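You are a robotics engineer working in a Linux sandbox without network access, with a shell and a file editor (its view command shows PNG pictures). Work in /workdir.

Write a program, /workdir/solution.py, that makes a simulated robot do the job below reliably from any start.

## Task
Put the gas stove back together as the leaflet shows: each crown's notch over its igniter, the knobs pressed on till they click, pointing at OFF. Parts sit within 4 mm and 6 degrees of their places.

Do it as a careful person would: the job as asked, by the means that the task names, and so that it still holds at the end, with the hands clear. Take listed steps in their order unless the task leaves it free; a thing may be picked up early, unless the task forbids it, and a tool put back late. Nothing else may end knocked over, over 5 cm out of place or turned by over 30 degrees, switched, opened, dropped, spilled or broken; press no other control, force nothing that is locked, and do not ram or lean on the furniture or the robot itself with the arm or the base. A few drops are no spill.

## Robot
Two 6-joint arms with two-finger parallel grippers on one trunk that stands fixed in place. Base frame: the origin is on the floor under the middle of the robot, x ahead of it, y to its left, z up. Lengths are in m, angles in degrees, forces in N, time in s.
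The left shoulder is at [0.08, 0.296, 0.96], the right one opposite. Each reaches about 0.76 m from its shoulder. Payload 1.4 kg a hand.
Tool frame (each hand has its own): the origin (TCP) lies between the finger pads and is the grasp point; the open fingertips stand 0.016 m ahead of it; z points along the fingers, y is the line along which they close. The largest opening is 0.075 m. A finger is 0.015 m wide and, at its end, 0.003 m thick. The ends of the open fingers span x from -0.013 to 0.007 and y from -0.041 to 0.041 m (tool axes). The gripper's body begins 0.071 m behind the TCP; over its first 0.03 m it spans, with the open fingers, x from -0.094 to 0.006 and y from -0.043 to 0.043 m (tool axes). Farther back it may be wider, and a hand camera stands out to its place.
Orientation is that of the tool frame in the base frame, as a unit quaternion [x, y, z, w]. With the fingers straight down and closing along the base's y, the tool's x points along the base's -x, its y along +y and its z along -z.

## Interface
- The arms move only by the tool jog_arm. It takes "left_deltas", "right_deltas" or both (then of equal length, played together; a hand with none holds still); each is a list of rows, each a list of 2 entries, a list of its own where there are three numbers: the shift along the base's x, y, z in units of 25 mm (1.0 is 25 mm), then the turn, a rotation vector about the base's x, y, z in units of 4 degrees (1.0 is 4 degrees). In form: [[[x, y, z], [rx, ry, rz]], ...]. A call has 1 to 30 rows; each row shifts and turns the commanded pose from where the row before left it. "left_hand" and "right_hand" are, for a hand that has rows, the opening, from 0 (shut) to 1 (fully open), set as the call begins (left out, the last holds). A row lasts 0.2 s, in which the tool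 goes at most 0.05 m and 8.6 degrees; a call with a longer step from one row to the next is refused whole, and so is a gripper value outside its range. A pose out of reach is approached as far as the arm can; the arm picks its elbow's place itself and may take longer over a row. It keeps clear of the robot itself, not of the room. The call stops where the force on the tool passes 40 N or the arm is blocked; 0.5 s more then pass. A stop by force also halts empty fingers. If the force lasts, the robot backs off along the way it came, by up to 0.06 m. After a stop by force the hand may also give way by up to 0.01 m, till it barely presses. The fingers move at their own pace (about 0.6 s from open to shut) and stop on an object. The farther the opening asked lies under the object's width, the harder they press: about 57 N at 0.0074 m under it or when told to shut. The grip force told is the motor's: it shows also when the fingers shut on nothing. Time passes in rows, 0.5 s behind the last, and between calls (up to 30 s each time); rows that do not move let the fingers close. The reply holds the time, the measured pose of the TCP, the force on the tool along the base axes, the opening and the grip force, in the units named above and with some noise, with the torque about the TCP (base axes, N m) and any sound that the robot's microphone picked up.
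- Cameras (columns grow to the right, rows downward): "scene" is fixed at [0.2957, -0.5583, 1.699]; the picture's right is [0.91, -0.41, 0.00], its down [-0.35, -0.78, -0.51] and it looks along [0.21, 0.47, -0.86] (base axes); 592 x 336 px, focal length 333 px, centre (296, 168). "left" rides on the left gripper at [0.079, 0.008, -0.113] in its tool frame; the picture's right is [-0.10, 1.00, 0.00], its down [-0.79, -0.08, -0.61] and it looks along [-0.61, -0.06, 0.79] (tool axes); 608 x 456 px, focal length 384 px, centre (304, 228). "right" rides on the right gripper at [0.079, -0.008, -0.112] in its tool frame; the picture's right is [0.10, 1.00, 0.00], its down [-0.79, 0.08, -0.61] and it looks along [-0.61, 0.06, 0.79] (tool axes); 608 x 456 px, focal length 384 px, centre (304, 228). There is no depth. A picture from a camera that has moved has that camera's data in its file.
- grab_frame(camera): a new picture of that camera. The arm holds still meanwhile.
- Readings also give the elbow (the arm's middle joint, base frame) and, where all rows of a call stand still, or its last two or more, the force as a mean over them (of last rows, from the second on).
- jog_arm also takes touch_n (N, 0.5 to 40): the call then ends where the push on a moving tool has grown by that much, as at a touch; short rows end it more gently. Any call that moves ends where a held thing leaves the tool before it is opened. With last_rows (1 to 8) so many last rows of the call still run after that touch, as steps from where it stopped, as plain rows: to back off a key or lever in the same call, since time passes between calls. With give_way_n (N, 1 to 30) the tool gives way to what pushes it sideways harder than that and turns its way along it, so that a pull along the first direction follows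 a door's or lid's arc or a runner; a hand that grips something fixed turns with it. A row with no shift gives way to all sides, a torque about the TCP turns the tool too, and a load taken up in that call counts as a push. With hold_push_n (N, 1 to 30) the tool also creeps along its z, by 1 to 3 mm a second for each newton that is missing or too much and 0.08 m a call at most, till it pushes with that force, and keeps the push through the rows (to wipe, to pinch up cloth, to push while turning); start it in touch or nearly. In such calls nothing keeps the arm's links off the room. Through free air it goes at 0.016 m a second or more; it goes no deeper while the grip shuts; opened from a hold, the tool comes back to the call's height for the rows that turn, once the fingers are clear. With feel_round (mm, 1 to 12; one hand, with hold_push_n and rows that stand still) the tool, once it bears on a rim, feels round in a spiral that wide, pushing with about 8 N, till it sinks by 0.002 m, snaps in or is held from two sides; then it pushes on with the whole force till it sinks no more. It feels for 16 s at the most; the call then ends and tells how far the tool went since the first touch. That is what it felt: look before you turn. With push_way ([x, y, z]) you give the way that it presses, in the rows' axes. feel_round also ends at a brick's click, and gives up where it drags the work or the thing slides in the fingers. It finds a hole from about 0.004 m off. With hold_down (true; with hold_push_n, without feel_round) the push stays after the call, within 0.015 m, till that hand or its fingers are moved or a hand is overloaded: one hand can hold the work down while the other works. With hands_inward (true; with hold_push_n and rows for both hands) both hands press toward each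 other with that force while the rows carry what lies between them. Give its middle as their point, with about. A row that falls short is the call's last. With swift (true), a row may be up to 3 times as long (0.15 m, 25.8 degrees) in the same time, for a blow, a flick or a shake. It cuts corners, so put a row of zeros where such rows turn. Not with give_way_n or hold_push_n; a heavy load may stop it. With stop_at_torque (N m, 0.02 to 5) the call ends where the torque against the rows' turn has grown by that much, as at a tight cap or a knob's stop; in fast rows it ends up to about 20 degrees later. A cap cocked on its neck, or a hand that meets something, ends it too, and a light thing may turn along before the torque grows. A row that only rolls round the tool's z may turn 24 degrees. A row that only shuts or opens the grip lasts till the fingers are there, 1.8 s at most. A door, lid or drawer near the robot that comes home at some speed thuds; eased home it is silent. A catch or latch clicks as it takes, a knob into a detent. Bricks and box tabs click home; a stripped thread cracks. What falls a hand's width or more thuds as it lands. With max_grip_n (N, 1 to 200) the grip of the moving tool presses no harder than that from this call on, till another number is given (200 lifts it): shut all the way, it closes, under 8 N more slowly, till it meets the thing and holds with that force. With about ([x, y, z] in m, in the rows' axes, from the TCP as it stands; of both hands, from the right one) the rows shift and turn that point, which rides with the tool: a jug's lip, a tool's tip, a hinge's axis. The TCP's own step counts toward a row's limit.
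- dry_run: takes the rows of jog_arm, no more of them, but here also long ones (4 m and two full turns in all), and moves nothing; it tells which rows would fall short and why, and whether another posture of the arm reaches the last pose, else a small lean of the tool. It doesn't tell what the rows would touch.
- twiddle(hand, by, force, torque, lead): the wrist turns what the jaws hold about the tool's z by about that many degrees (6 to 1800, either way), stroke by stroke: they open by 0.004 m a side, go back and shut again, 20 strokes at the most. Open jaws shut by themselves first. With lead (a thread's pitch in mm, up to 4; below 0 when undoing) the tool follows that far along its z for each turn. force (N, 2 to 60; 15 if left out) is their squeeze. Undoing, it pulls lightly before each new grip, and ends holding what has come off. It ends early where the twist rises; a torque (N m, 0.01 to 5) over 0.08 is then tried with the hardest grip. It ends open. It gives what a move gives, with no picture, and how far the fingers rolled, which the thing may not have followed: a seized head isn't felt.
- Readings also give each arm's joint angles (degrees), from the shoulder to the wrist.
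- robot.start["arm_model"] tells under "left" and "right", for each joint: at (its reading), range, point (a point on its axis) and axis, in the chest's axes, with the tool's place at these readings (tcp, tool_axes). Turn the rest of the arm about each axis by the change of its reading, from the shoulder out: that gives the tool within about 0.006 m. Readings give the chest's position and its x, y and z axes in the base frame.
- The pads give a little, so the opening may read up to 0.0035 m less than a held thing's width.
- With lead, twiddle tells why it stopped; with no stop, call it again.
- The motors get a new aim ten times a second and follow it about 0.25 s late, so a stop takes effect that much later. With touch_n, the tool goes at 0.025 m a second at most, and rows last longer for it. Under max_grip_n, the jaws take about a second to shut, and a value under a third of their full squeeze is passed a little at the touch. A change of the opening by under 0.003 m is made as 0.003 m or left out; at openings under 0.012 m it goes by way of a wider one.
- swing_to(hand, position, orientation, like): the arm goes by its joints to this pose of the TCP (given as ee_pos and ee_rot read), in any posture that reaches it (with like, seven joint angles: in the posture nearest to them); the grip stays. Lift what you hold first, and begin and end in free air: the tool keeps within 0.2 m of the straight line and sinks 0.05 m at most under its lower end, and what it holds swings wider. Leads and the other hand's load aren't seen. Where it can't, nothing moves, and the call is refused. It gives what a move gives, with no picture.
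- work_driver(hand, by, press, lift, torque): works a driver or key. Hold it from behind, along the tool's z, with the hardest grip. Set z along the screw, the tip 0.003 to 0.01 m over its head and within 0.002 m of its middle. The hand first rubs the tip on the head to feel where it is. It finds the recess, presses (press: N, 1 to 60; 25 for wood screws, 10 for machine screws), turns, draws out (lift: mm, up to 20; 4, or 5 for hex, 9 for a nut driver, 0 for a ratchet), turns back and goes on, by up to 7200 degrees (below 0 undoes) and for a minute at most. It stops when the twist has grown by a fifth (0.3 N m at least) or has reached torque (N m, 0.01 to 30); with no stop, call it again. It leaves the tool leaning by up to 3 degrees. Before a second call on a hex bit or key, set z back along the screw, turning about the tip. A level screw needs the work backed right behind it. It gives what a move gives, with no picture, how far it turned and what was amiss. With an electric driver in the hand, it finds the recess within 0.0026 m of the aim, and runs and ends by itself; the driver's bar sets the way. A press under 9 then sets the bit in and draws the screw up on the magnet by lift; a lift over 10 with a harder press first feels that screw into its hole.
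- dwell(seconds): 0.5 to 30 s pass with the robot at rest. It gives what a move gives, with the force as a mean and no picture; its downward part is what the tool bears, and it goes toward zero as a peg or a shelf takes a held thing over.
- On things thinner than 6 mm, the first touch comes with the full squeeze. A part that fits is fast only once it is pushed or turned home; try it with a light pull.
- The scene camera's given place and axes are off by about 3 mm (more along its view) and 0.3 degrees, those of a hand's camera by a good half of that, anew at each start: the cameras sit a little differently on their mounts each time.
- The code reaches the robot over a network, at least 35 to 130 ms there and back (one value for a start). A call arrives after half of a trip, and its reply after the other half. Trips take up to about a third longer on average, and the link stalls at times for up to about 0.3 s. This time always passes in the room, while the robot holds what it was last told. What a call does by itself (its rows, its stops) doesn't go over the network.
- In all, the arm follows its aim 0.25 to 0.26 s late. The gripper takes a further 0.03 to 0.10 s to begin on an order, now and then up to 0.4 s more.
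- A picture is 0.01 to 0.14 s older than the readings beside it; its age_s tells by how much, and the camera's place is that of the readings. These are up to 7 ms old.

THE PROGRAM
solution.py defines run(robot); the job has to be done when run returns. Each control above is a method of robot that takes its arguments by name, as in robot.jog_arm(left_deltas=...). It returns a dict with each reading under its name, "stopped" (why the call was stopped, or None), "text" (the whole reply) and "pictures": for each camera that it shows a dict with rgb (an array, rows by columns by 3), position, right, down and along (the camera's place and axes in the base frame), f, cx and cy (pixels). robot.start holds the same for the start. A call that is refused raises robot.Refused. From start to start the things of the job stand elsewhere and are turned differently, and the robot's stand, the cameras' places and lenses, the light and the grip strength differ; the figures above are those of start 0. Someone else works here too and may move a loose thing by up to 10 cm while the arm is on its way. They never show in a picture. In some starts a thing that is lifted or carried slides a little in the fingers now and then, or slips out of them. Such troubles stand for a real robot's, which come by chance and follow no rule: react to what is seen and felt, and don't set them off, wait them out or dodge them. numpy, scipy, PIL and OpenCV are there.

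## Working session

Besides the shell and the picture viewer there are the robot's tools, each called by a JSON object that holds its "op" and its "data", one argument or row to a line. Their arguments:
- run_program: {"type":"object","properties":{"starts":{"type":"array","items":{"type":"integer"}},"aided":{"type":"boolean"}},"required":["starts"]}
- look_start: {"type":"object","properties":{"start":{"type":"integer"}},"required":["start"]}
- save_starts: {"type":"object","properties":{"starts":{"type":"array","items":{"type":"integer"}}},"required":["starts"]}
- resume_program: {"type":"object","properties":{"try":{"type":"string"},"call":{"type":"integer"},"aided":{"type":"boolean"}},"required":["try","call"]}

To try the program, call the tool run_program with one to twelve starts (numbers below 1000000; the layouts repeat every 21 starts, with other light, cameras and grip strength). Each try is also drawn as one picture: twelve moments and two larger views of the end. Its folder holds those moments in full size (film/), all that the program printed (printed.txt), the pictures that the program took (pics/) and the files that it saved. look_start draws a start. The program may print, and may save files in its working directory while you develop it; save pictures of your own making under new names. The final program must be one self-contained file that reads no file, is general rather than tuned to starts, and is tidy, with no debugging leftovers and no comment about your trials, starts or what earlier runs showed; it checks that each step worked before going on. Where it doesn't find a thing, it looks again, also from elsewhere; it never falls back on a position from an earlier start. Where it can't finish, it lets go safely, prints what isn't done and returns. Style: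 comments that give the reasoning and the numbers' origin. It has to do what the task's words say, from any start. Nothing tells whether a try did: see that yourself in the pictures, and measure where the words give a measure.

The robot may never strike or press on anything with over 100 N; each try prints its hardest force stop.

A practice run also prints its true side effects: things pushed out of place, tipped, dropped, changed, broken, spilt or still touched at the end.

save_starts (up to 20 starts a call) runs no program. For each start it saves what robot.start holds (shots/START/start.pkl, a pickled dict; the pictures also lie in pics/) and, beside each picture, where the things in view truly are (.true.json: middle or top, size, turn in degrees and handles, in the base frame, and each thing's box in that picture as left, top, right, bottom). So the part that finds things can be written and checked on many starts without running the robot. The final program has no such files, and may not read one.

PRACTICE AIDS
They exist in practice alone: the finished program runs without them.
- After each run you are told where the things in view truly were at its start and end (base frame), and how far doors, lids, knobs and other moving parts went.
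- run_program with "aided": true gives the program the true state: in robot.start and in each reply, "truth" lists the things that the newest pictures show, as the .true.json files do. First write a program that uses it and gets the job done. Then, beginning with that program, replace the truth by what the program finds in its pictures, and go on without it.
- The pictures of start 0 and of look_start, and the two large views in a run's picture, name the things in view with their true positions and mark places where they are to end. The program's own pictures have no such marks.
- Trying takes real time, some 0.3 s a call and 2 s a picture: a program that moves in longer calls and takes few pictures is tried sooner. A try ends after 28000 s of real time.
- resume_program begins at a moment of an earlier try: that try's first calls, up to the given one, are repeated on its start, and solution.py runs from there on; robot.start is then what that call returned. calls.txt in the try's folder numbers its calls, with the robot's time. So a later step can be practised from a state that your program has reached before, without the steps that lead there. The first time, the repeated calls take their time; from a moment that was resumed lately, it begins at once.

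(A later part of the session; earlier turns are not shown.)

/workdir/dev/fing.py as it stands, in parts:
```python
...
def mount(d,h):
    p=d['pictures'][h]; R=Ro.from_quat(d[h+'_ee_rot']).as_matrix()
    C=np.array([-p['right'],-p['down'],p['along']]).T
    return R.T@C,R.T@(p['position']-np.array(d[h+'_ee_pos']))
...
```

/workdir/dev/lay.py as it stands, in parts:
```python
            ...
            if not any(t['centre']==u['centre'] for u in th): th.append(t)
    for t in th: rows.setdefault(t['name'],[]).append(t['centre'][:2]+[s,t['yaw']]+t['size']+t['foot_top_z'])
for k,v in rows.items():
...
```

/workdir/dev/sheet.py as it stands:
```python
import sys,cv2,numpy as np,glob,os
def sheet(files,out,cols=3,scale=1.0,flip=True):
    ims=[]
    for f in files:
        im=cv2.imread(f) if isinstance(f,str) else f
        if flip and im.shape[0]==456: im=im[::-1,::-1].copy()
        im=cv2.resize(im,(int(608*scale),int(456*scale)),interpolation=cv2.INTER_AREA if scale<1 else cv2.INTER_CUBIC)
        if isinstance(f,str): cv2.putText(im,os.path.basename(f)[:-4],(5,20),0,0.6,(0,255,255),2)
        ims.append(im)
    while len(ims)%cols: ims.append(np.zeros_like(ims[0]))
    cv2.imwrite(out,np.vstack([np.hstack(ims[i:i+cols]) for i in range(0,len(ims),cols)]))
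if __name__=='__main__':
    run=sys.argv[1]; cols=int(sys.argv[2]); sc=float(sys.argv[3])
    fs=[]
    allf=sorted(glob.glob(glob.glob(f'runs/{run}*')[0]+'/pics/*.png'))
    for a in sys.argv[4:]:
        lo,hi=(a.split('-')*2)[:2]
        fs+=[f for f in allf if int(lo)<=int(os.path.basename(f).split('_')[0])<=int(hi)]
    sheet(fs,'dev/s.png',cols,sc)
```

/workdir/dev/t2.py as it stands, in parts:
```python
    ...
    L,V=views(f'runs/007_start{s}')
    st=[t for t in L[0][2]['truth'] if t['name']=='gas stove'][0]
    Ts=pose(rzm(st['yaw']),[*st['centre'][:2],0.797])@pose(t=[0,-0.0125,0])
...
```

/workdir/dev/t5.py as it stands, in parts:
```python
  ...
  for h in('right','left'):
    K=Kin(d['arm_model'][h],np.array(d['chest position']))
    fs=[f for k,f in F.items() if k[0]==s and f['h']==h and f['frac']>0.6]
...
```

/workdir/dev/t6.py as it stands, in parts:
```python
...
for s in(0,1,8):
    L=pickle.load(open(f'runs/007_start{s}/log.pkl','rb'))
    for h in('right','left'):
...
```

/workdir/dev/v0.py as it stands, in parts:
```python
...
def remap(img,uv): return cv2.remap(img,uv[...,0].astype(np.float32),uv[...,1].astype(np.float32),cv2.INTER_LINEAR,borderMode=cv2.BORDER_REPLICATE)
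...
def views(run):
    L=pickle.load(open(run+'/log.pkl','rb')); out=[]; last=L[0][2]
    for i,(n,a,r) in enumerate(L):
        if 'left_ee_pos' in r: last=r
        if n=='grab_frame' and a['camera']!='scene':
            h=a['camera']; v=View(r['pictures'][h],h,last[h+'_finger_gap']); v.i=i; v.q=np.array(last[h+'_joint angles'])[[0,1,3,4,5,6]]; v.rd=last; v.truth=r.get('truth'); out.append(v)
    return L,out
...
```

View /workdir/dev/s.png

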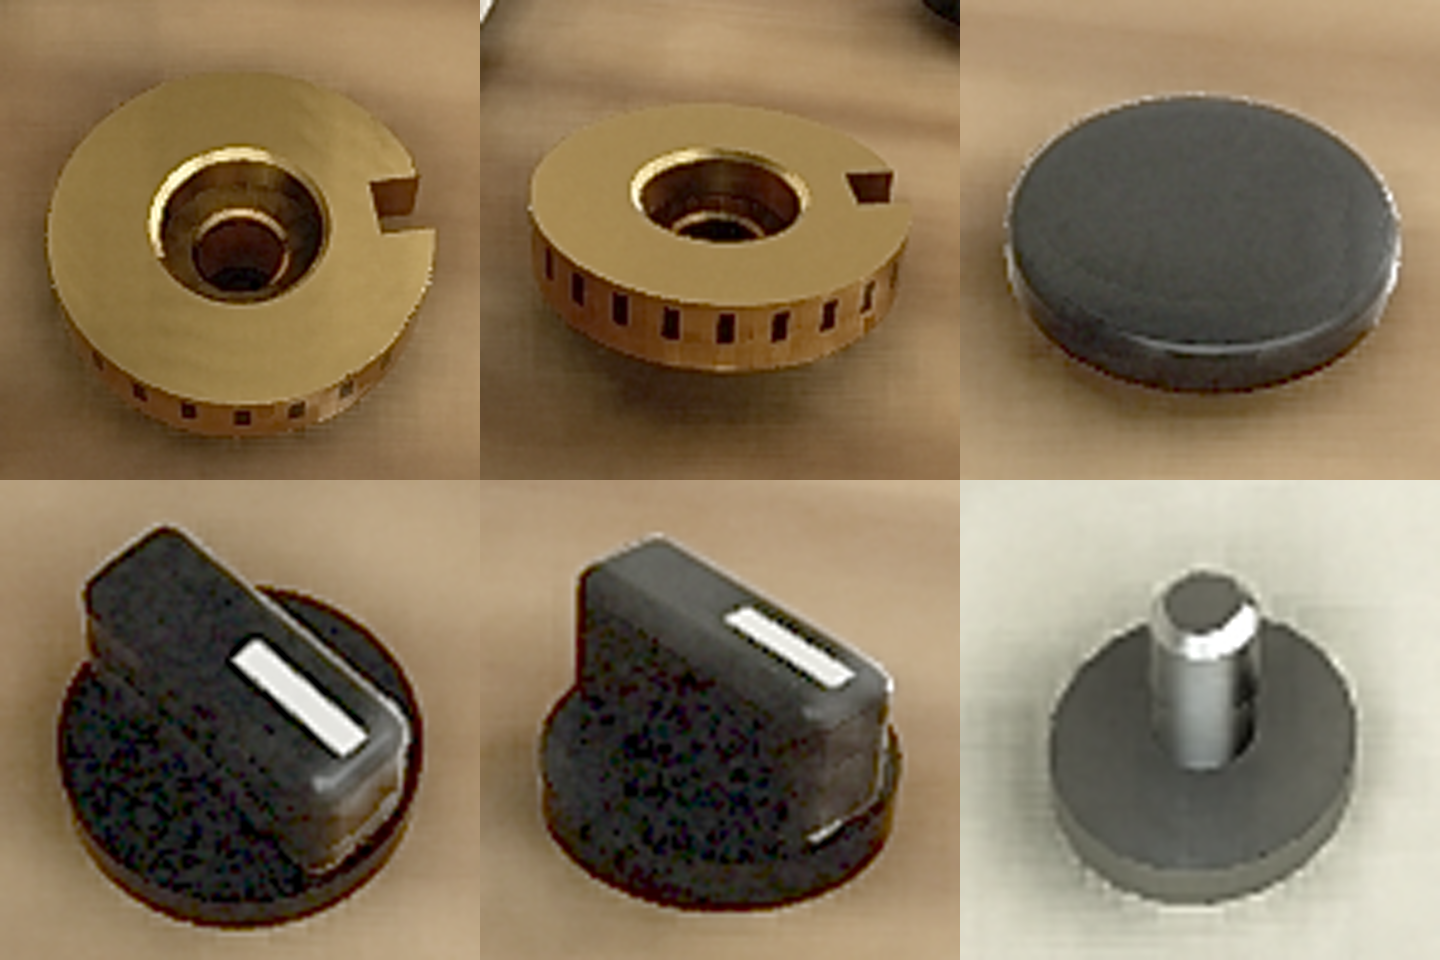

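View /workdir/dev/s2.png

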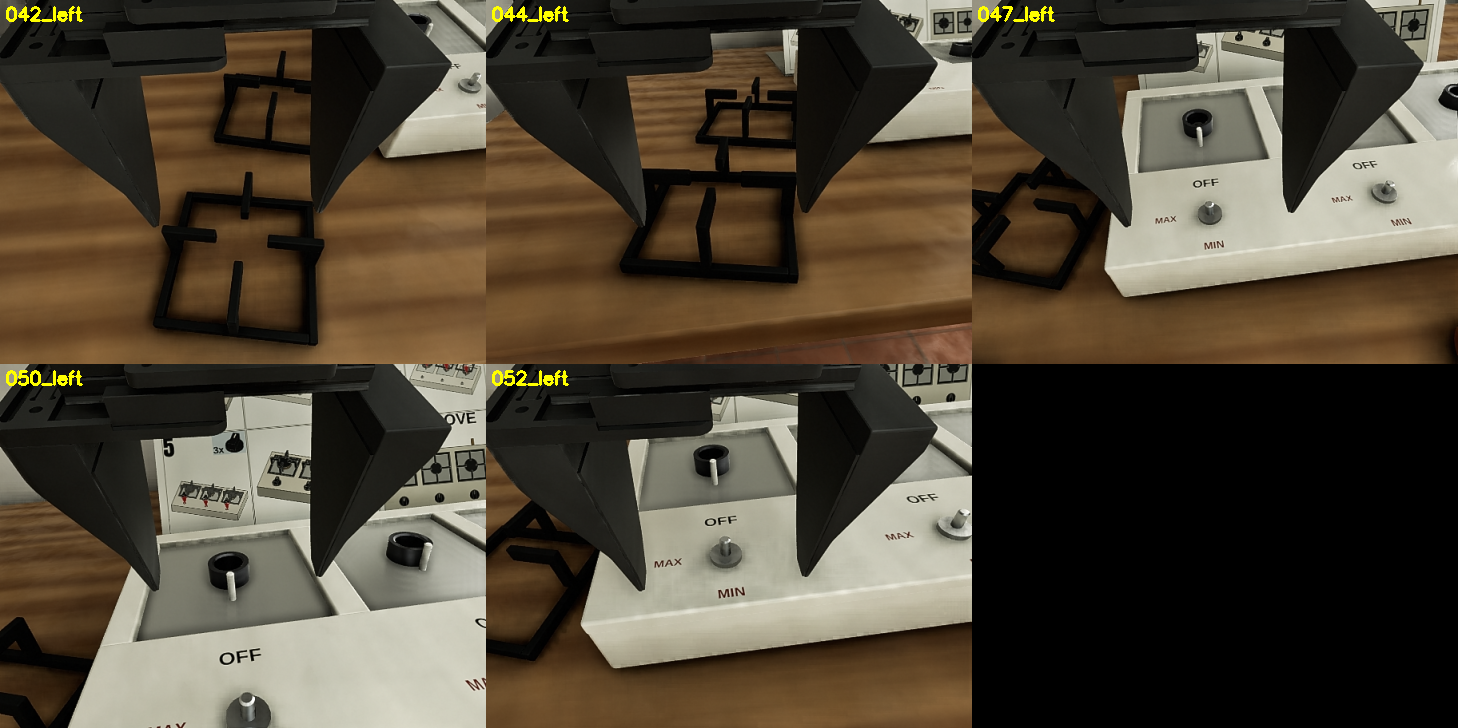

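```bash
mkdir -p /workdir/src; cd /workdir/src
cat > a_head.py <<'E'
"""Puts a three-burner gas stove together: crowns, caps, pan supports, knobs."""
import cv2
import numpy as np
from numpy.linalg import inv, norm
from scipy.ndimage import gaussian_filter1d
from scipy.optimize import least_squares
from scipy.spatial.transform import Rotation

MM = 0.001
X, Y, Z = 0, 1, 2


# ---------------------------------------------------------------- poses (4 x 4)

def shift(x=0.0, y=0.0, z=0.0):
    """A pure shift; arrays give a stack of poses."""
    t = np.stack(np.broadcast_arrays(x, y, z), -1)
    T = np.tile(np.eye(4), t.shape[:-1] + (1, 1))
    T[..., :3, 3] = t
    return T


def turn(axis, degrees):
    """A pure turn about X, Y or Z; an array gives a stack of poses."""
    a = np.radians(degrees)
    T = np.tile(np.eye(4), np.shape(a) + (1, 1))
    i, j = (axis + 1) % 3, (axis + 2) % 3
    T[..., i, i] = T[..., j, j] = np.cos(a)
    T[..., j, i], T[..., i, j] = np.sin(a), -np.sin(a)
    return T


def pose(rotation, position):
    T = np.eye(4)
    T[:3, :3], T[:3, 3] = rotation.as_matrix(), position
    return T


def from_twist(v):
    """The pose of a shift (m) and a rotation vector (rad)."""
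    return pose(Rotation.from_rotvec(v[3:]), v[:3])


def to_twist(T):
    return np.concatenate([T[..., :3, 3], Rotation.from_matrix(T[..., :3, :3]).as_rotvec()], -1)


def spread(mm, degrees):
    """Standard deviations of a twist, from mm and degrees (one figure or three each)."""
    return np.r_[np.ones(3) * mm * MM, np.radians(np.ones(3) * degrees)]


def apply(T, points):
    return np.asarray(points) @ T[:3, :3].T + T[:3, 3]


def unit(v):
    return v / (norm(v, axis=-1, keepdims=True) + 1e-12)


def wrap(degrees, period=360):
    return (degrees + period / 2) % period - period / 2


def yaw_of(T):
    return np.degrees(np.arctan2(T[1, 0] - T[0, 1], T[0, 0] + T[1, 1]))


def tilt_of(T):
    return np.degrees(np.arccos(np.clip(T[2, 2], -1, 1)))


def level(x, y, z, yaw):
    return shift(x, y, z) @ turn(Z, yaw)


E
cat > b_shapes.py <<'E'
# ---------------------------------------------------------------- shapes
#
# A solid is a box (x0, x1, y0, y1, z0, z1) or an upright cylinder (x, y, r, z0, z1).
# An edge sample is a row: point (3), tangent (3), contrast. Contrast +1 says that it is
# brighter to the right of the tangent as the camera sees it, -1 darker, 0 just different.

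def solids(*in_mm):
    return [np.array(s, float) * MM for s in in_mm]


def line(a, b, count, contrast, trim=0.1):
    a, b = np.array(a, float), np.array(b, float)
    along = np.linspace(trim, 1 - trim, count + 2)[1:-1, None]
    return np.c_[a + (b - a) * along, np.tile(unit(b - a), (count, 1)), np.full(count, contrast)]


def ring(x, y, r, z, count, contrast):
    a = (np.arange(count) + 0.5) * 2 * np.pi / count
    c, s = np.cos(a), np.sin(a)
    return np.c_[x + r * c, y + r * s, np.full(count, z), -s, c, 0 * a, np.full(count, contrast)]


def rectangle(x0, x1, y0, y1):
    """Its sides as pairs of corners, anticlockwise."""
    corners = np.array([(x0, y0), (x1, y0), (x1, y1), (x0, y1)])
    return list(zip(corners, np.roll(corners, -1, 0)))


def rightward(edges, eye):
    """Unit vectors square to the line of sight, to the right of each tangent."""
    return unit(np.cross(edges[:, :3] - eye, edges[:, 3:6]))


def hidden(points, eye, bodies, margin=0.0):
    """Which of the points have one of the solids between them and the eye."""
    ray = eye - points
    ray = np.where(np.abs(ray) < 1e-9, 1e-9, ray)
    result = np.zeros(len(points), bool)
    for s in bodies:
        if len(s) == 5:
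            off = points[:, :2] - s[:2]
            a, b = (ray[:, :2] ** 2).sum(1), (off * ray[:, :2]).sum(1)
            half = np.sqrt(np.maximum(b * b - a * ((off ** 2).sum(1) - (s[2] + margin) ** 2), 0))
            first = np.c_[(-b - half) / a, (s[3] - margin - points[:, 2]) / ray[:, 2]]
            last = np.c_[(-b + half) / a, (s[4] + margin - points[:, 2]) / ray[:, 2]]
        else:
            first, last = (s[0::2] - margin - points) / ray, (s[1::2] + margin - points) / ray
        enter, leave = np.minimum(first, last).max(1), np.maximum(first, last).min(1)
        result |= np.minimum(leave, 1) > np.maximum(enter, 0) + 1e-6
    return result


def contour(s, eye, step):
    """The outline of one solid as seen from the eye, with the outside to the right."""
    if len(s) == 5:
        x, y, r, z0, z1 = s
        rim = ring(x, y, r, z1, max(12, int(2 * np.pi * r / step)), 1)
        near = ((eye[:2] - rim[:, :2]) * (rim[:, :2] - s[:2])).sum(1) > 0
        rim[:, 2] = np.where(near, z0 if eye[2] > z0 else z1, z1 if eye[2] > z1 else z0)
        pieces, middle = [rim], np.array([x, y, (z0 + z1) / 2])
        toward = eye[:2] - s[:2]
        if norm(toward) > 1.2 * r:
            for side in (1, -1):
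                a = np.arctan2(toward[1], toward[0]) + side * np.arccos(r / norm(toward))
                foot = s[:2] + r * np.array([np.cos(a), np.sin(a)])
                pieces.append(line((*foot, z0), (*foot, z1), int(1.5 * (z1 - z0) / step), 1))
    else:
        limits = s.reshape(3, 2)
        pieces, middle = [], limits.mean(1)
        facing = np.c_[eye < limits[:, 0], eye > limits[:, 1]]
        for k, m, n in np.ndindex(3, 2, 2):
            i, j = (k + 1) % 3, (k + 2) % 3
            if facing[i, m] != facing[j, n]:
                ends = np.empty((2, 3))
                ends[:, k], ends[:, i], ends[:, j] = limits[k], limits[i, m], limits[j, n]
                pieces.append(line(*ends, max(1, int(np.ptp(limits[k]) / step)), 1, 0.03))
    edges = np.vstack(pieces)
    edges[((edges[:, :3] - middle) * rightward(edges, eye)).sum(1) < 0, 3:6] *= -1
    return edges


def silhouette(bodies, eye, step, rounding=0.0, contrast=1):
    """The outline of the solids together, their edges rounded by that radius."""
    cores = [s + rounding * np.array((0, 0, -1, 1, -1) if len(s) == 5 else (1, -1) * 3) for s in bodies]
    edges = np.vstack([contour(s, eye, step) for s in cores])
    out = rightward(edges, eye)
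    edges[:, :3] += rounding * out
    edges[:, 6] = contrast
    # Keep a sample only where the background shows 1.5 mm beside it.
    return edges[~hidden(2 * (edges[:, :3] + 1.5 * MM * out) - eye, eye, bodies)]


class Crown:
    """A brass disc on a stub; the origin is under the stub, the notch lies toward -y."""
    period = 360
    D = dict(dr=0, stub=9, under=12, top=22, hole=11, notch=3.5, depth=7, inner=10, chamfer=1)

    def __init__(self, size, diameter):
        self.name, self.radius = size + " crown", diameter / 2 * MM
        self.height = 22 * MM
        self.bodies = solids((0, 0, diameter / 2, 12, 22), (0, 0, 9, 0, 12))

    def edges(self, eye):
        d = {k: v * MM for k, v in self.D.items()}
        r, top, w = self.radius + d['dr'], d['top'], d['notch']
        bodies = [np.array((0, 0, r, d['under'], top)), np.array((0, 0, d['stub'], 0, d['under']))]
        rim = ring(0, 0, r, top, 48, 0)
        rim = rim[((eye[:2] - rim[:, :2]) * rim[:, :2]).sum(1) > 0]
        outer = np.vstack([silhouette(bodies, eye, 3 * MM, contrast=0), rim])
        outer = outer[(np.abs(outer[:, 0]) > w + MM) | (outer[:, 1] > 0) | (outer[:, 2] < d['under'] - MM)]
        hole = ring(0, 0, d['hole'], top, 20, 0)
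        mouth, back = -np.sqrt(r * r - w * w), d['depth'] - r
        notch = [line((-w, mouth, top), (-w, back, top), 4, 0), line((w, mouth, top), (w, back, top), 4, 0),
                 line((-w, back, top), (w, back, top), 3, 0)]
        return np.vstack([outer, hole] + notch)


class Cap:
    """A black disc on a stub; the origin is under the stub."""
    period = 0
    D = dict(dr=0, stub=9, under=7, top=13, round=1)

    def __init__(self, size, diameter):
        self.name, self.radius = size + " cap", diameter / 2 * MM
        self.height = 13 * MM
        self.bodies = solids((0, 0, diameter / 2, 7, 13), (0, 0, 9, 0, 7))

    def edges(self, eye):
        d = self.D
        bodies = solids((0, 0, self.radius / MM + d['dr'], d['under'], d['top']), (0, 0, d['stub'], 0, d['under'] + 2))
        return silhouette(bodies, eye, 3 * MM, d['round'] * MM)


class Support:
    """A square frame with four posts and four prongs; the origin is under its middle."""
    name, period, radius, height = "pan support", 90, 79 * MM, 44 * MM
    D = dict(out=56, inn=50, h=6, post=3, pin=50, pout=56, top=44, under=36, tip=16, w=3)

    @property
    def bodies(self):
        d = self.D
        one = [(-d['out'], d['out'], d['inn'], d['out'], 0, d['h']), (-d['post'], d['post'], d['pin'], d['pout'], 0, d['top']),
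               (-d['w'], d['w'], d['tip'], d['pout'], d['under'], d['top'])]
        two = one + [(a, b, -d, -c, e, f) for a, b, c, d, e, f in one]
        return solids(*two, *[(c, d, a, b, e, f) for a, b, c, d, e, f in two])

    def edges(self, eye):
        return silhouette(self.bodies, eye, 7 * MM)


class Knob:
    """A black skirt with a ridge; the origin is under its middle, the pointer toward +y."""
    name, period, radius, height = "knob", 360, 18 * MM, 22 * MM
    D = dict(r=18, h=5, w=5.5, l=17, top=22, round=1, pw=1.3, p0=2, p1=14, pz=22)

    @property
    def bodies(self):
        d = self.D
        return solids((0, 0, d['r'], 0, d['h']), (-d['w'], d['w'], -d['l'], d['l'], 1, d['top']))

    def edges(self, eye):
        d = {k: v * MM for k, v in self.D.items()}
        pointer = [line((*a, d['pz']), (*b, d['pz']), 1 + int(norm(b - a) / (2.5 * MM)), -1)
                   for a, b in rectangle(-d['pw'], d['pw'], d['p0'], d['p1'])]
        return np.vstack([silhouette(self.bodies, eye, 2.5 * MM, d['round'])] + pointer)


# The leaflet puts the burners large, small, medium from the left.
CROWNS = [Crown("large", 57), Crown("small", 43), Crown("medium", 50)]
CAPS = [Cap("large", 58), Cap("small", 44), Cap("medium", 51)]
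SUPPORT, KNOB = Support(), Knob()
KINDS = CROWNS + CAPS + [SUPPORT, KNOB]


class Stove:
    """The bare stove; the origin is in the middle of its deck, x to the right, y to the back."""
    columns = np.array([-135, 0, 135]) * MM
    burner_y, spindle_y = 35 * MM, -75.7 * MM
    well, well_depth = 57.75 * MM, 4.9 * MM
    half_width, half_depth, skirt, height = 209.8 * MM, 110 * MM, 48.7 * MM, 56 * MM
    cups = solids(*[(x, 35, 14.2, -4.9, 8.7) for x in columns / MM])
    igniters = solids(*[(x, 35 - ahead, 2, -4.9, 16) for x, ahead in zip(columns / MM, (25.7, 19.3, 22.2))])
    collars = solids(*[(x, -75.7, 8.7, 0, 3.25) for x in columns / MM])
    spindles = solids(*[(x, -75.7, 3.2, 3.25, 14) for x in columns / MM])
    # OFF, MAX and MIN round each spindle: middle of the ink (x, y, z) and half size of a window.
    words = np.array([(x + dx, -75.7 + dy, 0.7, a, b) for x in columns / MM for dx, dy, a, b in
                      ((-0.9, 32.45, 14, 7), (-33.85, 0, 11, 6), (-0.4, -25.9, 10, 6))]) * MM

    def edges(self, eye):
        flat = []
        for x in self.columns:
            for a, b in rectangle(x - self.well, x + self.well, self.burner_y - self.well, self.burner_y + self.well):
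                # A wall that faces the eye is as white as the deck: the contrast lies at its foot.
                facing = (eye[:2] - a) @ [a[1] - b[1], b[0] - a[0]] > 0
                flat.append(line((*a, 0), (*b, 0), 10 if facing else 16, 1, 0.05))
                if facing:
                    flat.append(line((*a, -self.well_depth), (*b, -self.well_depth), 10, 1, 0.05))
        for a, b in rectangle(-self.half_width, self.half_width, -self.half_depth, self.half_depth + 0.9 * MM):
            facing = (eye[:2] - a) @ [b[1] - a[1], a[0] - b[0]] > 0
            z = -self.skirt if facing else 0
            flat.append(line((*a, z), (*b, z), int(norm(b - a) / (13 * MM)), -1, 0.03))
        flat = np.vstack(flat)
        flat = flat[~hidden(flat[:, :3], eye, self.cups, 2 * MM)]
        edges = np.vstack([flat] + [contour(s, eye, 3 * MM) for s in self.cups + self.collars])
        return edges[~hidden(edges[:, :3], eye, self.igniters + self.spindles, 1.5 * MM)]


STOVE = Stove()


E
cat > c_vision.py <<'E'
# ---------------------------------------------------------------- pictures

# What the hand hides of its own camera's picture: corners of a finger (tool axes, y from its
# pad) and of the rack that drives it.
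FINGER = np.array([(6.7, 1.8, 11), (7.9, 6.5, -20), (8, 24.5, -55), (6.5, 26, -68), (-40, 25, -70),
                   (-75, -0.5, -55), (-6, -0.5, 15), (6.4, -1, 11)]) * MM
RACK = np.array([(5, -35, -66), (5, 26, -66), (5, 26, -85), (5, -35, -85)]) * MM


def camera_pose(picture):
    axes = np.array([picture["right"], picture["down"], picture["along"]]).T
    return pose(Rotation.from_matrix(axes), picture["position"])


def sample(image, pixels):
    pixels = pixels.astype(np.float32)
    return cv2.remap(image, pixels[..., 0], pixels[..., 1], cv2.INTER_LINEAR, borderMode=cv2.BORDER_REPLICATE)


class View:
    """A hand camera's picture with a mask of what is not to be trusted in it."""

    def __init__(self, picture, arm):
        self.rgb = picture["rgb"].astype(np.float32)
        self.gray = self.rgb @ np.float32([0.2, 0.5, 0.3])
        self.focal, self.centre = picture["f"], np.array([picture["cx"], picture["cy"]]) - 0.5
        self.arm, self.gap = arm, arm.gap
        self.reading = camera_pose(picture) @ inv(arm.given_mount)
        self.mask = self.border()
        hand, near = inv(arm.mount), np.sign(arm.mount[Y, 3])
        for corners, side in ((FINGER, 1), (FINGER, -1), (RACK, near)):
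            self.cover(apply(hand, (corners + [0, self.gap / 2, 0]) * [1, side, 1]), 6, convex=False)
        self.mask[-50:] = 1  # the gripper's body

    @property
    def camera(self):
        return self.arm.true(self.reading) @ self.arm.mount

    def border(self):
        return np.pad(np.zeros(np.array(self.gray.shape) - 6, np.uint8), 3, constant_values=1)

    def project(self, points):
        return self.focal * points[..., :2] / np.maximum(points[..., 2:], MM) + self.centre

    def clear(self, pixels):
        at = np.clip(pixels.round(), 0, np.array(self.mask.shape[::-1]) - 1).astype(int)
        return self.mask[at[..., 1], at[..., 0]] == 0

    def cover(self, points, margin, convex=True):
        """Masks the polygon of these points (camera axes) and a margin in pixels."""
        if points[:, Z].min() > 10 * MM:
            polygon = self.project(points).round().astype(np.int32)
            polygon = cv2.convexHull(polygon) if convex else polygon
            cv2.fillPoly(self.mask, [polygon], 1)
            cv2.polylines(self.mask, [polygon], True, 1, 2 * margin)

    def cover_part(self, kind, T, margin=5):
        """Masks a part whose pose in the camera's axes is T."""
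        for s in kind.bodies:
            if len(s) == 5:
                corners = np.vstack([ring(*s[:3], z, 16, 0)[:, :3] for z in s[3:]])
            else:
                corners = np.array([(x, y, z) for x in s[:2] for y in s[2:4] for z in s[4:]])
            self.cover(apply(T, corners), margin)

    def trace(self, T, edges):
        """The pixels of the edge samples of a model at pose T, and their normals."""
        points = apply(T, edges[:, :3])
        pixels = self.project(points)
        along = unit(self.project(points + 0.1 * MM * edges[:, 3:6] @ T[:3, :3].T) - pixels)
        return pixels, np.c_[-along[:, 1], along[:, 0]]

    def seek(self, pixels, normals, contrast, reach):
        """How far along each normal the nearest strong edge lies, and its relative contrast."""
        steps = np.arange(-reach - 3, reach + 3.01, 0.5)
        spots = pixels[:, None] + normals[:, None] * steps[:, None]
        aside = (normals[:, ::-1] * [1, -1])[:, None]
        profile = sum(sample(self.rgb, spots + k * aside) for k in (-1.2, 0, 1.2)) / 3
        slope = 2 * gaussian_filter1d(profile, 1.6, axis=1, order=1)
        # JPEG-like colour is blurred, so brightness places an edge; colour only adds to it.
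        bright = slope @ [0.2, 0.5, 0.3]
        score = np.where(contrast[:, None] == 0, norm(slope, axis=2) / np.sqrt(3), bright * contrast[:, None])
        relative = score / (gaussian_filter1d(profile.mean(2), 3, axis=1) + 25)
        peak = (score[:, 1:-1] > score[:, :-2]) & (score[:, 1:-1] >= score[:, 2:])
        peak &= (np.abs(steps[1:-1]) <= reach) & self.clear(spots[:, 1:-1])
        merit = np.where(peak, relative[:, 1:-1] * np.exp(-0.5 * (steps[1:-1] / (0.8 * reach)) ** 2), 0)
        rows, best = np.arange(len(pixels)), merit.argmax(1) + 1
        a, b, c = (score[rows, best + k] for k in (-1, 0, 1))
        offset = steps[best] + np.clip(0.25 * (a - c) / np.minimum(a - 2 * b + c, -1e-6), -0.5, 0.5)
        return offset, np.where(merit.max(1) > 0, relative[rows, best], 0)

    def find_words(self, T):
        """The printed words that are in plain view, as (point on the stove, pixel) pairs."""
        eye = inv(T)[:3, 3]
        for word in STOVE.words[~hidden(STOVE.words[:, :3], eye, STOVE.spindles, 8 * MM)]:
            distance = norm(eye - word[:3])
            if distance > 0.28 or eye[Z] < 0.33 * distance:
                continue
            xs, ys = np.meshgrid(np.linspace(-1, 1, 57) * word[3], np.linspace(-1, 1, 29) * word[4])
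            window = np.stack([xs, ys, 0 * xs], -1) + word[:3]
            pixels = self.project(apply(T, window))
            if not self.clear(pixels).all():
                continue
            patch = sample(self.gray, pixels)
            paper = cv2.morphologyEx(cv2.GaussianBlur(patch, (0, 0), 1.5), cv2.MORPH_CLOSE, np.ones((21, 21)))
            ink = 1 - patch / (paper + 1)
            darkest = np.percentile(ink, 95)
            if darkest > 0.08:
                weight = np.clip(ink - 0.15 * darkest, 0, None)[..., None]
                yield word[:3], self.project(apply(T, (window * weight).sum((0, 1)) / weight.sum()))


class Fit:
    """A model laid on a picture's edges, starting from the pose T (camera axes).

    sigma says how far the pose may be off along and about the model's own axes. Results:
    T, info (what the picture alone tells of the pose), seen (samples in view) and share
    (the part of them that lies within a pixel of an edge).
    """
    FAINT = 0.025  # relative contrast under which a slope is grain or shading

    def __init__(self, view, model, T, sigma, reaches=(8, 4, 2.5, 2), start=None):
        self.T, self.share, self.seen = T if start is None else start, 0.0, 0
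        stiffness = np.diag(sigma ** -2.0)
        for reach in reaches:
            edges = model.edges(inv(self.T)[:3, 3])
            pixels, normals = view.trace(self.T, edges)
            usable = view.clear(pixels)
            if usable.sum() < 8:
                self.share, self.seen = 0.0, 0
                return
            edges, pixels, normals = edges[usable], pixels[usable], normals[usable]
            offset, strength = view.seek(pixels, normals, edges[:, 6], reach)
            points, targets = edges[:, :3], pixels + normals * offset[:, None]
            trust = np.clip(strength / self.FAINT - 1, 0, 1)
            if model is STOVE and reach <= 4:
                # A word fixes a point both ways, as well as four edge samples do.
                for point, pixel in view.find_words(self.T):
                    points, targets = np.vstack([points, point, point]), np.vstack([targets, pixel, pixel])
                    normals, trust = np.vstack([normals, np.eye(2)]), np.r_[trust, 4, 4]
            for step in range(5):
                seen = apply(self.T, points)
                miss = ((targets - view.project(seen)) * normals).sum(1)
                gain = np.c_[normals, -(normals * seen[:, :2]).sum(1) / seen[:, Z]] * view.focal / seen[:, Z:]
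                gain = gain @ self.T[:3, :3]
                jacobian = np.c_[gain, np.cross(points, gain)]
                weight = trust / (1 + (miss / max(0.6, 0.5 * reach * 0.7 ** step)) ** 2) ** 2
                self.info = jacobian.T @ (jacobian * weight[:, None])
                pull = jacobian.T @ (weight * miss) + stiffness @ to_twist(inv(self.T) @ T)
                self.T = self.T @ from_twist(np.linalg.solve(self.info + stiffness, pull))
        self.points, self.targets, self.normals, self.weight = points, targets, normals, weight
        self.good = (np.abs(miss) < 1) & (trust > 0.3)
        self.share, self.seen = self.good.mean(), len(points)


class Slider:
    """Finds the small turn of the camera that best lays a model on the picture."""

    def __init__(self, view, reach):
        self.view, self.reach = view, reach
        smooth = cv2.GaussianBlur(np.log(view.gray + 25), (0, 0), 2.5)
        slopes = np.array([cv2.Sobel(smooth, -1, 1, 0), cv2.Sobel(smooth, -1, 0, 1)]) / 8 * (view.mask == 0)
        self.slopes = np.pad(slopes / (norm(slopes, axis=0) + 0.015), ((0, 0), (2 * reach,) * 2, (2 * reach,) * 2))

    def best(self, model, T, rolls=(0,)):
        view, reach = self.view, self.reach
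        edges, tried = model.edges(inv(T)[:3, 3]), []
        for roll in rolls:
            rolled = turn(Z, roll) @ T
            pixels, normals = view.trace(rolled, edges)
            near = (np.abs(pixels - view.centre) < view.centre + reach - 1).all(1)
            score = np.zeros((reach + 1, reach + 1), np.float32)
            for (u, v), n, contrast in zip((pixels[near] + reach).round().astype(int), np.float32(normals[near]), edges[near, 6]):
                patch = self.slopes[:, v:v + 2 * reach + 1:2, u:u + 2 * reach + 1:2]
                match = patch[0] * n[0] + patch[1] * n[1]
                score += (np.maximum(match, 0) if contrast > 0 else np.minimum(match, 0) if contrast else match) ** 2
            down, right = 2 * np.array(np.unravel_index(score.argmax(), score.shape)) - reach
            # Away from the picture's middle a turn shifts things some 10 % farther.
            tried.append((score.max(), from_twist(np.r_[0, 0, 0, -down, right, 0] * 0.9 / view.focal) @ rolled))
        return max(tried, key=lambda entry: entry[0])


E
cat > d_arm.py <<'E'
# ---------------------------------------------------------------- arms

# Link lengths and the forearm's crank (degrees), read off robot.start["arm_model"].
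HIP, UPPER_ARM, FOREARM, WRIST, CRANK = 0.02, 0.264, 0.2523, 0.074, 13.8
WRIST_TO_TCP = shift(0.0445, 0, 0.1663)
# Swivel, shoulder, elbow, pitch, side, roll. The elbow's lower limit keeps the arm 7 mm short
# of straight, where it could no longer correct outward.
LOWEST = np.array([-120, -88, 33, -88, -88, -118])
HIGHEST = np.array([120, 118, 175, 88, 88, 118])


def hand_pose(position, heading, lean):
    """Fingers down, closing square to the heading, then leaning toward the heading."""
    return shift(*position) @ turn(Z, heading) @ turn(Y, 180 - np.asarray(lean))


class Arm:
    # The gap between read and true pose: an offset for each joint (degrees), a share of its
    # travel, sag of shoulder and elbow, and a twist of the tool. These are their spreads.
    ERROR_SPREAD = np.r_[0.7, 0.7, 0.7, 3, 3, 3, [0.01] * 6, 1.5, 1.5, spread(12, 0.5)]
    # Friction leaves each joint this far (degrees) behind its command.
    DRAG = np.array([0.1, 0.3, 0.2, 0.2, 0.2, 0.2])

    def __init__(self, robot, name):
        self.robot, self.name = robot, name
        self.side = 1 if name == "left" else -1
        start = robot.start
        self.base = np.array(start["chest position"]) + [*start["arm_model"][name]["point"][0][:2], 0]
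        self.note(start)
        self.given_mount = self.mount = inv(self.reading) @ camera_pose(start["pictures"][name])
        self.errors = np.zeros(len(self.ERROR_SPREAD))
        self.drift = np.zeros(6)  # the way each joint last moved

    def note(self, reply):
        self.reply = reply
        self.reading = pose(Rotation.from_quat(reply[self.name + "_ee_rot"]), reply[self.name + "_ee_pos"])
        self.gap, self.force = reply[self.name + "_finger_gap"], np.array(reply[self.name + "_force"])

    def forward(self, q):
        q = np.moveaxis(q, -1, 0)
        return (shift(*self.base) @ turn(Z, q[0]) @ shift(HIP) @ turn(Y, q[1]) @ shift(z=UPPER_ARM)
                @ turn(Y, q[2] - CRANK) @ shift(z=FOREARM) @ turn(Y, q[3] + CRANK) @ shift(z=WRIST)
                @ turn(X, q[4]) @ turn(Z, q[5]) @ WRIST_TO_TCP)

    def joints(self, T):
        """Joint angles for a pose, elbow up; out of reach gives a straight elbow."""
        wrist = (T @ inv(WRIST_TO_TCP))[..., :3, 3] - self.base
        swivel = np.degrees(np.arctan2(wrist[..., Y], wrist[..., X]))
        R = turn(Z, -swivel) @ T
        pitch = np.arctan2(R[..., 0, 2], -R[..., 2, 2])
        out = np.hypot(wrist[..., X], wrist[..., Y]) - HIP - WRIST * np.sin(pitch)
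        up = wrist[..., Z] + WRIST * np.cos(pitch)
        bend = np.arccos(np.clip((out ** 2 + up ** 2 - UPPER_ARM ** 2 - FOREARM ** 2) / (2 * UPPER_ARM * FOREARM), -1, 1))
        shoulder = np.degrees(np.arctan2(out, up) - np.arctan2(FOREARM * np.sin(bend), UPPER_ARM + FOREARM * np.cos(bend)))
        elbow = np.degrees(bend) + CRANK
        return np.stack([swivel, shoulder, elbow, 180 - np.degrees(pitch) - shoulder - elbow,
                         np.degrees(np.arcsin(np.clip(-R[..., 1, 2], -1, 1))),
                         np.degrees(np.arctan2(R[..., 1, 0], R[..., 1, 1]))], -1)

    def true(self, reading, errors=None):
        """Where the hand truly is when it reads so."""
        e = self.errors if errors is None else errors
        q = self.joints(reading)
        fixed = q + e[:6] + e[6:12] * (q - [0, 45, 85, 20, 0, 0])
        lever = FOREARM * np.sin(np.radians(q[..., 1] + q[..., 2] - CRANK))
        fixed[..., 1] += e[12] * (lever + UPPER_ARM * np.sin(np.radians(q[..., 1])) - 0.4)
        fixed[..., 2] += e[13] * (lever - 0.2)
        return self.forward(fixed) @ inv(self.forward(q)) @ reading @ from_twist(e[14:])

    def reading_for(self, T):
        """What must be read for the hand to be truly at T."""
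        reading = T
        for _ in range(5):
            reading = reading @ inv(self.true(reading)) @ T
        return reading

    @property
    def pose(self):
        return self.true(self.reading)

    def slack(self, T):
        """Degrees to the nearest joint limit at the true pose T; below 0 it is out of reach."""
        q = self.joints(self.reading_for(T))
        return np.minimum(q - LOWEST, HIGHEST - q).min(-1)

    def play(self, path, opening=None, rest=1, **options):
        """Shifts and turns the command as from each of these poses to the next."""
        path = np.array(path)
        shifts = np.diff(path[:, :3, 3], axis=0) / 0.025
        turns = Rotation.from_matrix(path[1:] [:, :3, :3] @ path[:-1, :3, :3].transpose(0, 2, 1)).as_rotvec(degrees=True) / 4
        rows = np.vstack([np.stack([shifts, turns], 1), np.zeros((rest, 2, 3))]).tolist()
        if opening is not None:
            options[self.name + "_hand"] = float(np.clip(opening / 0.075, 0, 1))
        for first in range(0, len(rows), 30):
            before = self.joints(self.reading)
            self.note(self.robot.jog_arm(**{self.name + "_deltas": rows[first:first + 30]}, **options))
            moved = self.joints(self.reading) - before
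            self.drift = np.where(np.abs(moved) > 0.3, np.sign(moved), self.drift)
            if self.reply["stopped"] or any("out of reach" in key for key in self.reply):
                return False
        return True

    def go(self, T, straight=True, pace=1.0, **options):
        """Moves to the true pose T, along a line or by the joints, easing in and out."""
        here, there = self.reading, self.reading_for(T)
        step = to_twist(inv(here) @ there)
        first, last = self.joints(here), self.joints(there)

        def path(count):
            shares = (1 - np.cos(np.linspace(0, np.pi, count + 1))) / 2
            if straight:
                return np.array([here @ from_twist(share * step) for share in shares])
            return self.forward(first + shares[:, None] * (last - first))

        # A row may go 50 mm and 8.6 degrees; pace 1 stays a fifth under that.
        fine = path(20)
        rates = to_twist(inv(fine[:-1]) @ fine[1:])
        need = 20 * max(norm(rates[:, :3], axis=1).max() / 0.04, np.degrees(norm(rates[:, 3:], axis=1).max()) / 7)
        return self.play(path(int(np.ceil(need / pace)) + 1), **options)

    def nudge(self, T, **options):
        """One short step to the true pose T, taking up the friction of joints that reverse."""
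        now = self.joints(self.reading)
        wanted = self.joints(self.reading_for(T)) - now
        way = np.where(np.abs(wanted) > [0.02, 0.04, 0.05, 0.15, 0.15, 0.2], np.sign(wanted), self.drift)
        step = wanted + 0.7 * self.DRAG * (way - self.drift)
        self.drift = way
        count = 1 + int(np.abs(step).max() / 1.5)
        return self.play(self.forward(now + np.linspace(0, 1, count + 1)[:, None] * step), **options)

    def settle(self, T, tolerance=0.5 * MM, tries=5):
        """Corrects until the hand rests at the true pose T."""
        for _ in range(tries):
            miss = to_twist(inv(self.pose) @ T)
            if norm(miss[:3]) < tolerance and norm(miss[3:]) < tolerance / 0.06:
                return True
            if not self.nudge(T):
                break
        return False

    def look(self):
        return View(self.robot.grab_frame(camera=self.name)["pictures"][self.name], self)


E
cd /workdir
cat > dev/lib.py <<'E'
import glob,pickle,json,sys,os,time
_src=''.join(open(f).read() for f in sorted(glob.glob('/workdir/src/[a-y]_*.py')))
exec(compile(_src,'all.py','exec'))
np.set_printoptions(linewidth=200,suppress=True)
sys.path.insert(0,'/workdir/dev')
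from sheet import sheet
class Fake:
    def __init__(s,start): s.start=start
def load(run):
    run=glob.glob(f'/workdir/runs/{run}*')[0]
    L=pickle.load(open(run+'/log.pkl','rb'))
    for i,(n,a,r) in enumerate(L):
        for c,p in (r.get('pictures') or {}).items():
            if 'rgb' not in p:
                f=f'{run}/pics/{i+1 if i else 0:03d}_{c}.png'
                p['file']=f
    return L
def pic(p):
    if 'rgb' in p: return p
    return dict(p,rgb=cv2.imread(p['file'])[:,:,::-1])
def views(run):
    L=load(run); st=dict(L[0][2]); st['pictures']={c:pic(p) for c,p in st['pictures'].items()}
    rb=Fake(st); arms={h:Arm(rb,h) for h in('left','right')}; out=[]
    for i,(n,a,r) in enumerate(L):
        if 'left_ee_pos' in r:
            for A in arms.values(): A.note(r)
        if n=='grab_frame' and a['camera']!='scene':
            h=a['camera']; v=View(pic(r['pictures'][h]),arms[h]); v.i=i; v.truth=r.get('truth'); out.append(v)
    return L,arms,out
def draw(v,fits,mask=False,gamma=1):
    im=(255*(v.rgb[:,:,::-1]/255)**gamma).astype(np.uint8).copy()
    if mask: im[v.mask>0]=im[v.mask>0]//2+np.uint8([60,0,0])
    for r in fits:
        if r is None or not r.seen: continue
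        for p,g in zip(v.project(apply(r.T,r.points)),r.good): cv2.circle(im,tuple((p*16).round().astype(int).tolist()),12,(0,255,0) if g else (0,0,255),-1,cv2.LINE_AA,4)
    return im
def zoom(v,r,size=360,gamma=0.6,pad=1.25,label=None,T=None,model=None):
    if T is None: T,P,good=r.T,r.points,r.good
    else: P=model.edges(inv(T)[:3,3])[:,:3]; good=np.ones(len(P),bool)
    uv=v.project(apply(T,P)); c=(uv.min(0)+uv.max(0))/2; w=np.ptp(uv,axis=0).max()*pad+6; k=size/w
    M=np.array([[-k,0,size/2+k*c[0]],[0,-k,size/2+k*c[1]]])
    im=cv2.warpAffine((255*(v.rgb[:,:,::-1]/255)**gamma).astype(np.uint8),M,(size,size),flags=cv2.INTER_CUBIC)
    for p,g in zip(uv@M[:,:2].T+M[:,2],good): cv2.circle(im,tuple((p*16).round().astype(int).tolist()),18,(0,255,0) if g else (0,0,255),-1,cv2.LINE_AA,4)
    if label: cv2.putText(im,label,(4,16),0,0.5,(0,255,255),1)
    return im
def grid(ims,cols,out='/workdir/dev/s.png'):
    ims=list(ims)
    while len(ims)%cols: ims.append(np.zeros_like(ims[0]))
    cv2.imwrite(out,np.vstack([np.hstack(ims[i:i+cols]) for i in range(0,len(ims),cols)]))
def true_stove(truth):
    t=[t for t in truth if t['name']=='gas stove'][0]
    return level(*t['centre'][:2],0.796,t['yaw'])@shift(y=-0.0125)
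def all_truth(s):
    th=[]
    for c in ['scene','left','right']:
        for t in json.load(open(f'/workdir/shots/{s%21}/pics/000_{c}.true.json'))['things']:
            if not any(t['centre']==u['centre'] for u in th): th.append(t)
    return th
def kind_of(name):
    if 'support' in name: return SUPPORT
    if 'knob' in name: return KNOB
    for k in KINDS:
        if k.name==name.replace(' burner',''): return k
def true_part(t): return level(*t['centre'][:2],t['foot_top_z'][0],t['yaw'])
E
cat > dev/u1.py <<'E'
exec(open('/workdir/dev/lib.py').read())
L,arms,V=views('007_start0')
A=arms['right']; d=L[0][2]
for n,a,r in L[::25]:
    if 'left_ee_pos' in r:
        for A in arms.values():
            A.note(r); q=A.joints(A.reading); print(A.name,q.round(1),r[A.name+'_joint angles'],(to_twist(inv(A.forward(q))@A.reading)*1000).round(2))
for s in (0,1,8):
    L,arms,V=views(f'007_start{s}'); S=true_stove(all_truth(s)); t0=time.time(); sh=[]
    for v in V:
        T=inv(v.camera)@S; sc,T1=Slider(v,60).best(STOVE,T,(-6,-4,-2,0,2,4,6)); f=Fit(v,STOVE,T1,spread(20,5),(10,5,3,2)); sh.append(f.share)
    print(s,(time.time()-t0)/len(V),np.round(np.sort(sh),2))
E
python3 dev/u1.py
```

```text
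left [-11.6   7.4  89.8  82.7  -0.1 -11.7] [11.5, 7.4, 0.0, 89.9, 82.7, 90.1, 11.7] [-0.  0.  0.  0. -0. -0.]
right [-24.1   5.3  99.3  75.3   0.6 -24.2] [-24.1, 5.2, 0.0, 99.4, 75.3, 90.6, -24.2] [ 0. -0.  0. -0.  0.  0.]
left [23.   7.6 99.2 72.9 -0.5 22.8] [-23.1, 7.6, 0.0, 99.2, 73.0, 90.4, -22.9] [-0.  0. -0. -0. -0. -0.]
right [ 34.1  35.8  72.9  51.8  -0.4 -21.4] [34.1, 35.7, 0.0, 73.1, 51.7, 89.7, -21.3] [ 0. -0.  0. -0.  0. -0.]
left [ 0.  21.1 70.  24.3 -0.1 -0.2] [0.0, 21.0, 0.0, 70.2, 24.1, 90.1, 0.2] [ 0.  0.  0. -0.  0.  0.]
right [-22.6   8.8  97.6  73.6  -0.  -22.6] [-22.7, 8.7, 0.0, 97.6, 73.7, 90.0, -22.7] [ 0.  0. -0. -0.  0.  0.]
left [-20.3  49.3  62.6  57.5  -2.1   5. ] [20.3, 49.1, 0.0, 63.0, 57.2, 92.2, -4.9] [-0.  0. -0.  0.  0.  0.]
right [-22.7   8.7  97.6  73.7  -0.1 -22.7] [-22.7, 8.6, 0.0, 97.7, 73.7, 90.0, -22.7] [-0.  0. -0.  0. -0.  0.]
left [-36.6  44.5  72.3  34.9  11.6  12.8] [36.6, 44.4, 0.0, 72.4, 34.9, 78.5, -12.8] [-0. -0. -0. -0. -0.  0.]
right [-22.6   8.6  97.7  73.7  -0.  -22.6] [-22.7, 8.6, 0.0, 97.7, 73.7, 89.9, -22.7] [ 0.  0. -0. -0.  0. -0.]
0 0.06853860332852318 [0.   0.   0.   0.   0.   0.   0.   0.   0.67 0.69 0.7  0.7  0.7  0.7  0.71 0.72 0.72 0.72 0.73 0.73 0.73 0.74 0.74 0.75 0.75 0.76 0.76 0.76 0.77 0.77 0.78 0.79 0.79 0.8  0.8  0.82 0.82 0.83 0.83
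 0.85 0.86 0.86 0.86 0.86 0.86 0.87 0.87 0.87 0.88 0.88 0.89 0.89 0.89 0.9  0.9  0.9  0.9  0.9  0.9  0.9  0.91 0.92 0.92 0.92 0.92 0.93 0.93 0.94 0.96 0.96 0.96 0.96 0.97 0.97 0.97 0.97 0.98 0.98
 0.98 0.98 0.98 0.98 0.98 0.99]
1 0.07018477292287917 [0.   0.   0.   0.   0.   0.   0.   0.   0.68 0.68 0.68 0.68 0.69 0.69 0.71 0.72 0.72 0.72 0.73 0.73 0.73 0.74 0.74 0.74 0.74 0.74 0.75 0.75 0.75 0.75 0.75 0.76 0.76 0.76 0.76 0.76 0.77 0.77 0.77
 0.78 0.8  0.8  0.8  0.8  0.8  0.8  0.8  0.81 0.81 0.83 0.83 0.84 0.84 0.85 0.85 0.85 0.86 0.86 0.87 0.87 0.87 0.88 0.89 0.89 0.89 0.9  0.9  0.9  0.91 0.92 0.92 0.93 0.93 0.94 0.94 0.95 0.95 0.95
 0.96 0.96 0.97 0.98 0.98 0.99]
8 0.06914602858679635 [0.   0.   0.   0.   0.   0.   0.   0.   0.19 0.78 0.79 0.8  0.8  0.8  0.8  0.81 0.81 0.81 0.82 0.82 0.82 0.82 0.82 0.82 0.82 0.82 0.83 0.83 0.83 0.83 0.84 0.84 0.84 0.85 0.85 0.86 0.86 0.86 0.87
 0.87 0.87 0.87 0.87 0.87 0.88 0.88 0.88 0.88 0.88 0.89 0.89 0.89 0.89 0.9  0.9  0.9  0.9  0.9  0.9  0.9  0.91 0.91 0.92 0.92 0.92 0.92 0.93 0.93 0.93 0.93 0.93 0.94 0.94 0.94 0.95 0.95 0.95 0.95
 0.96 0.96 0.96 0.96 0.96 0.98]
```

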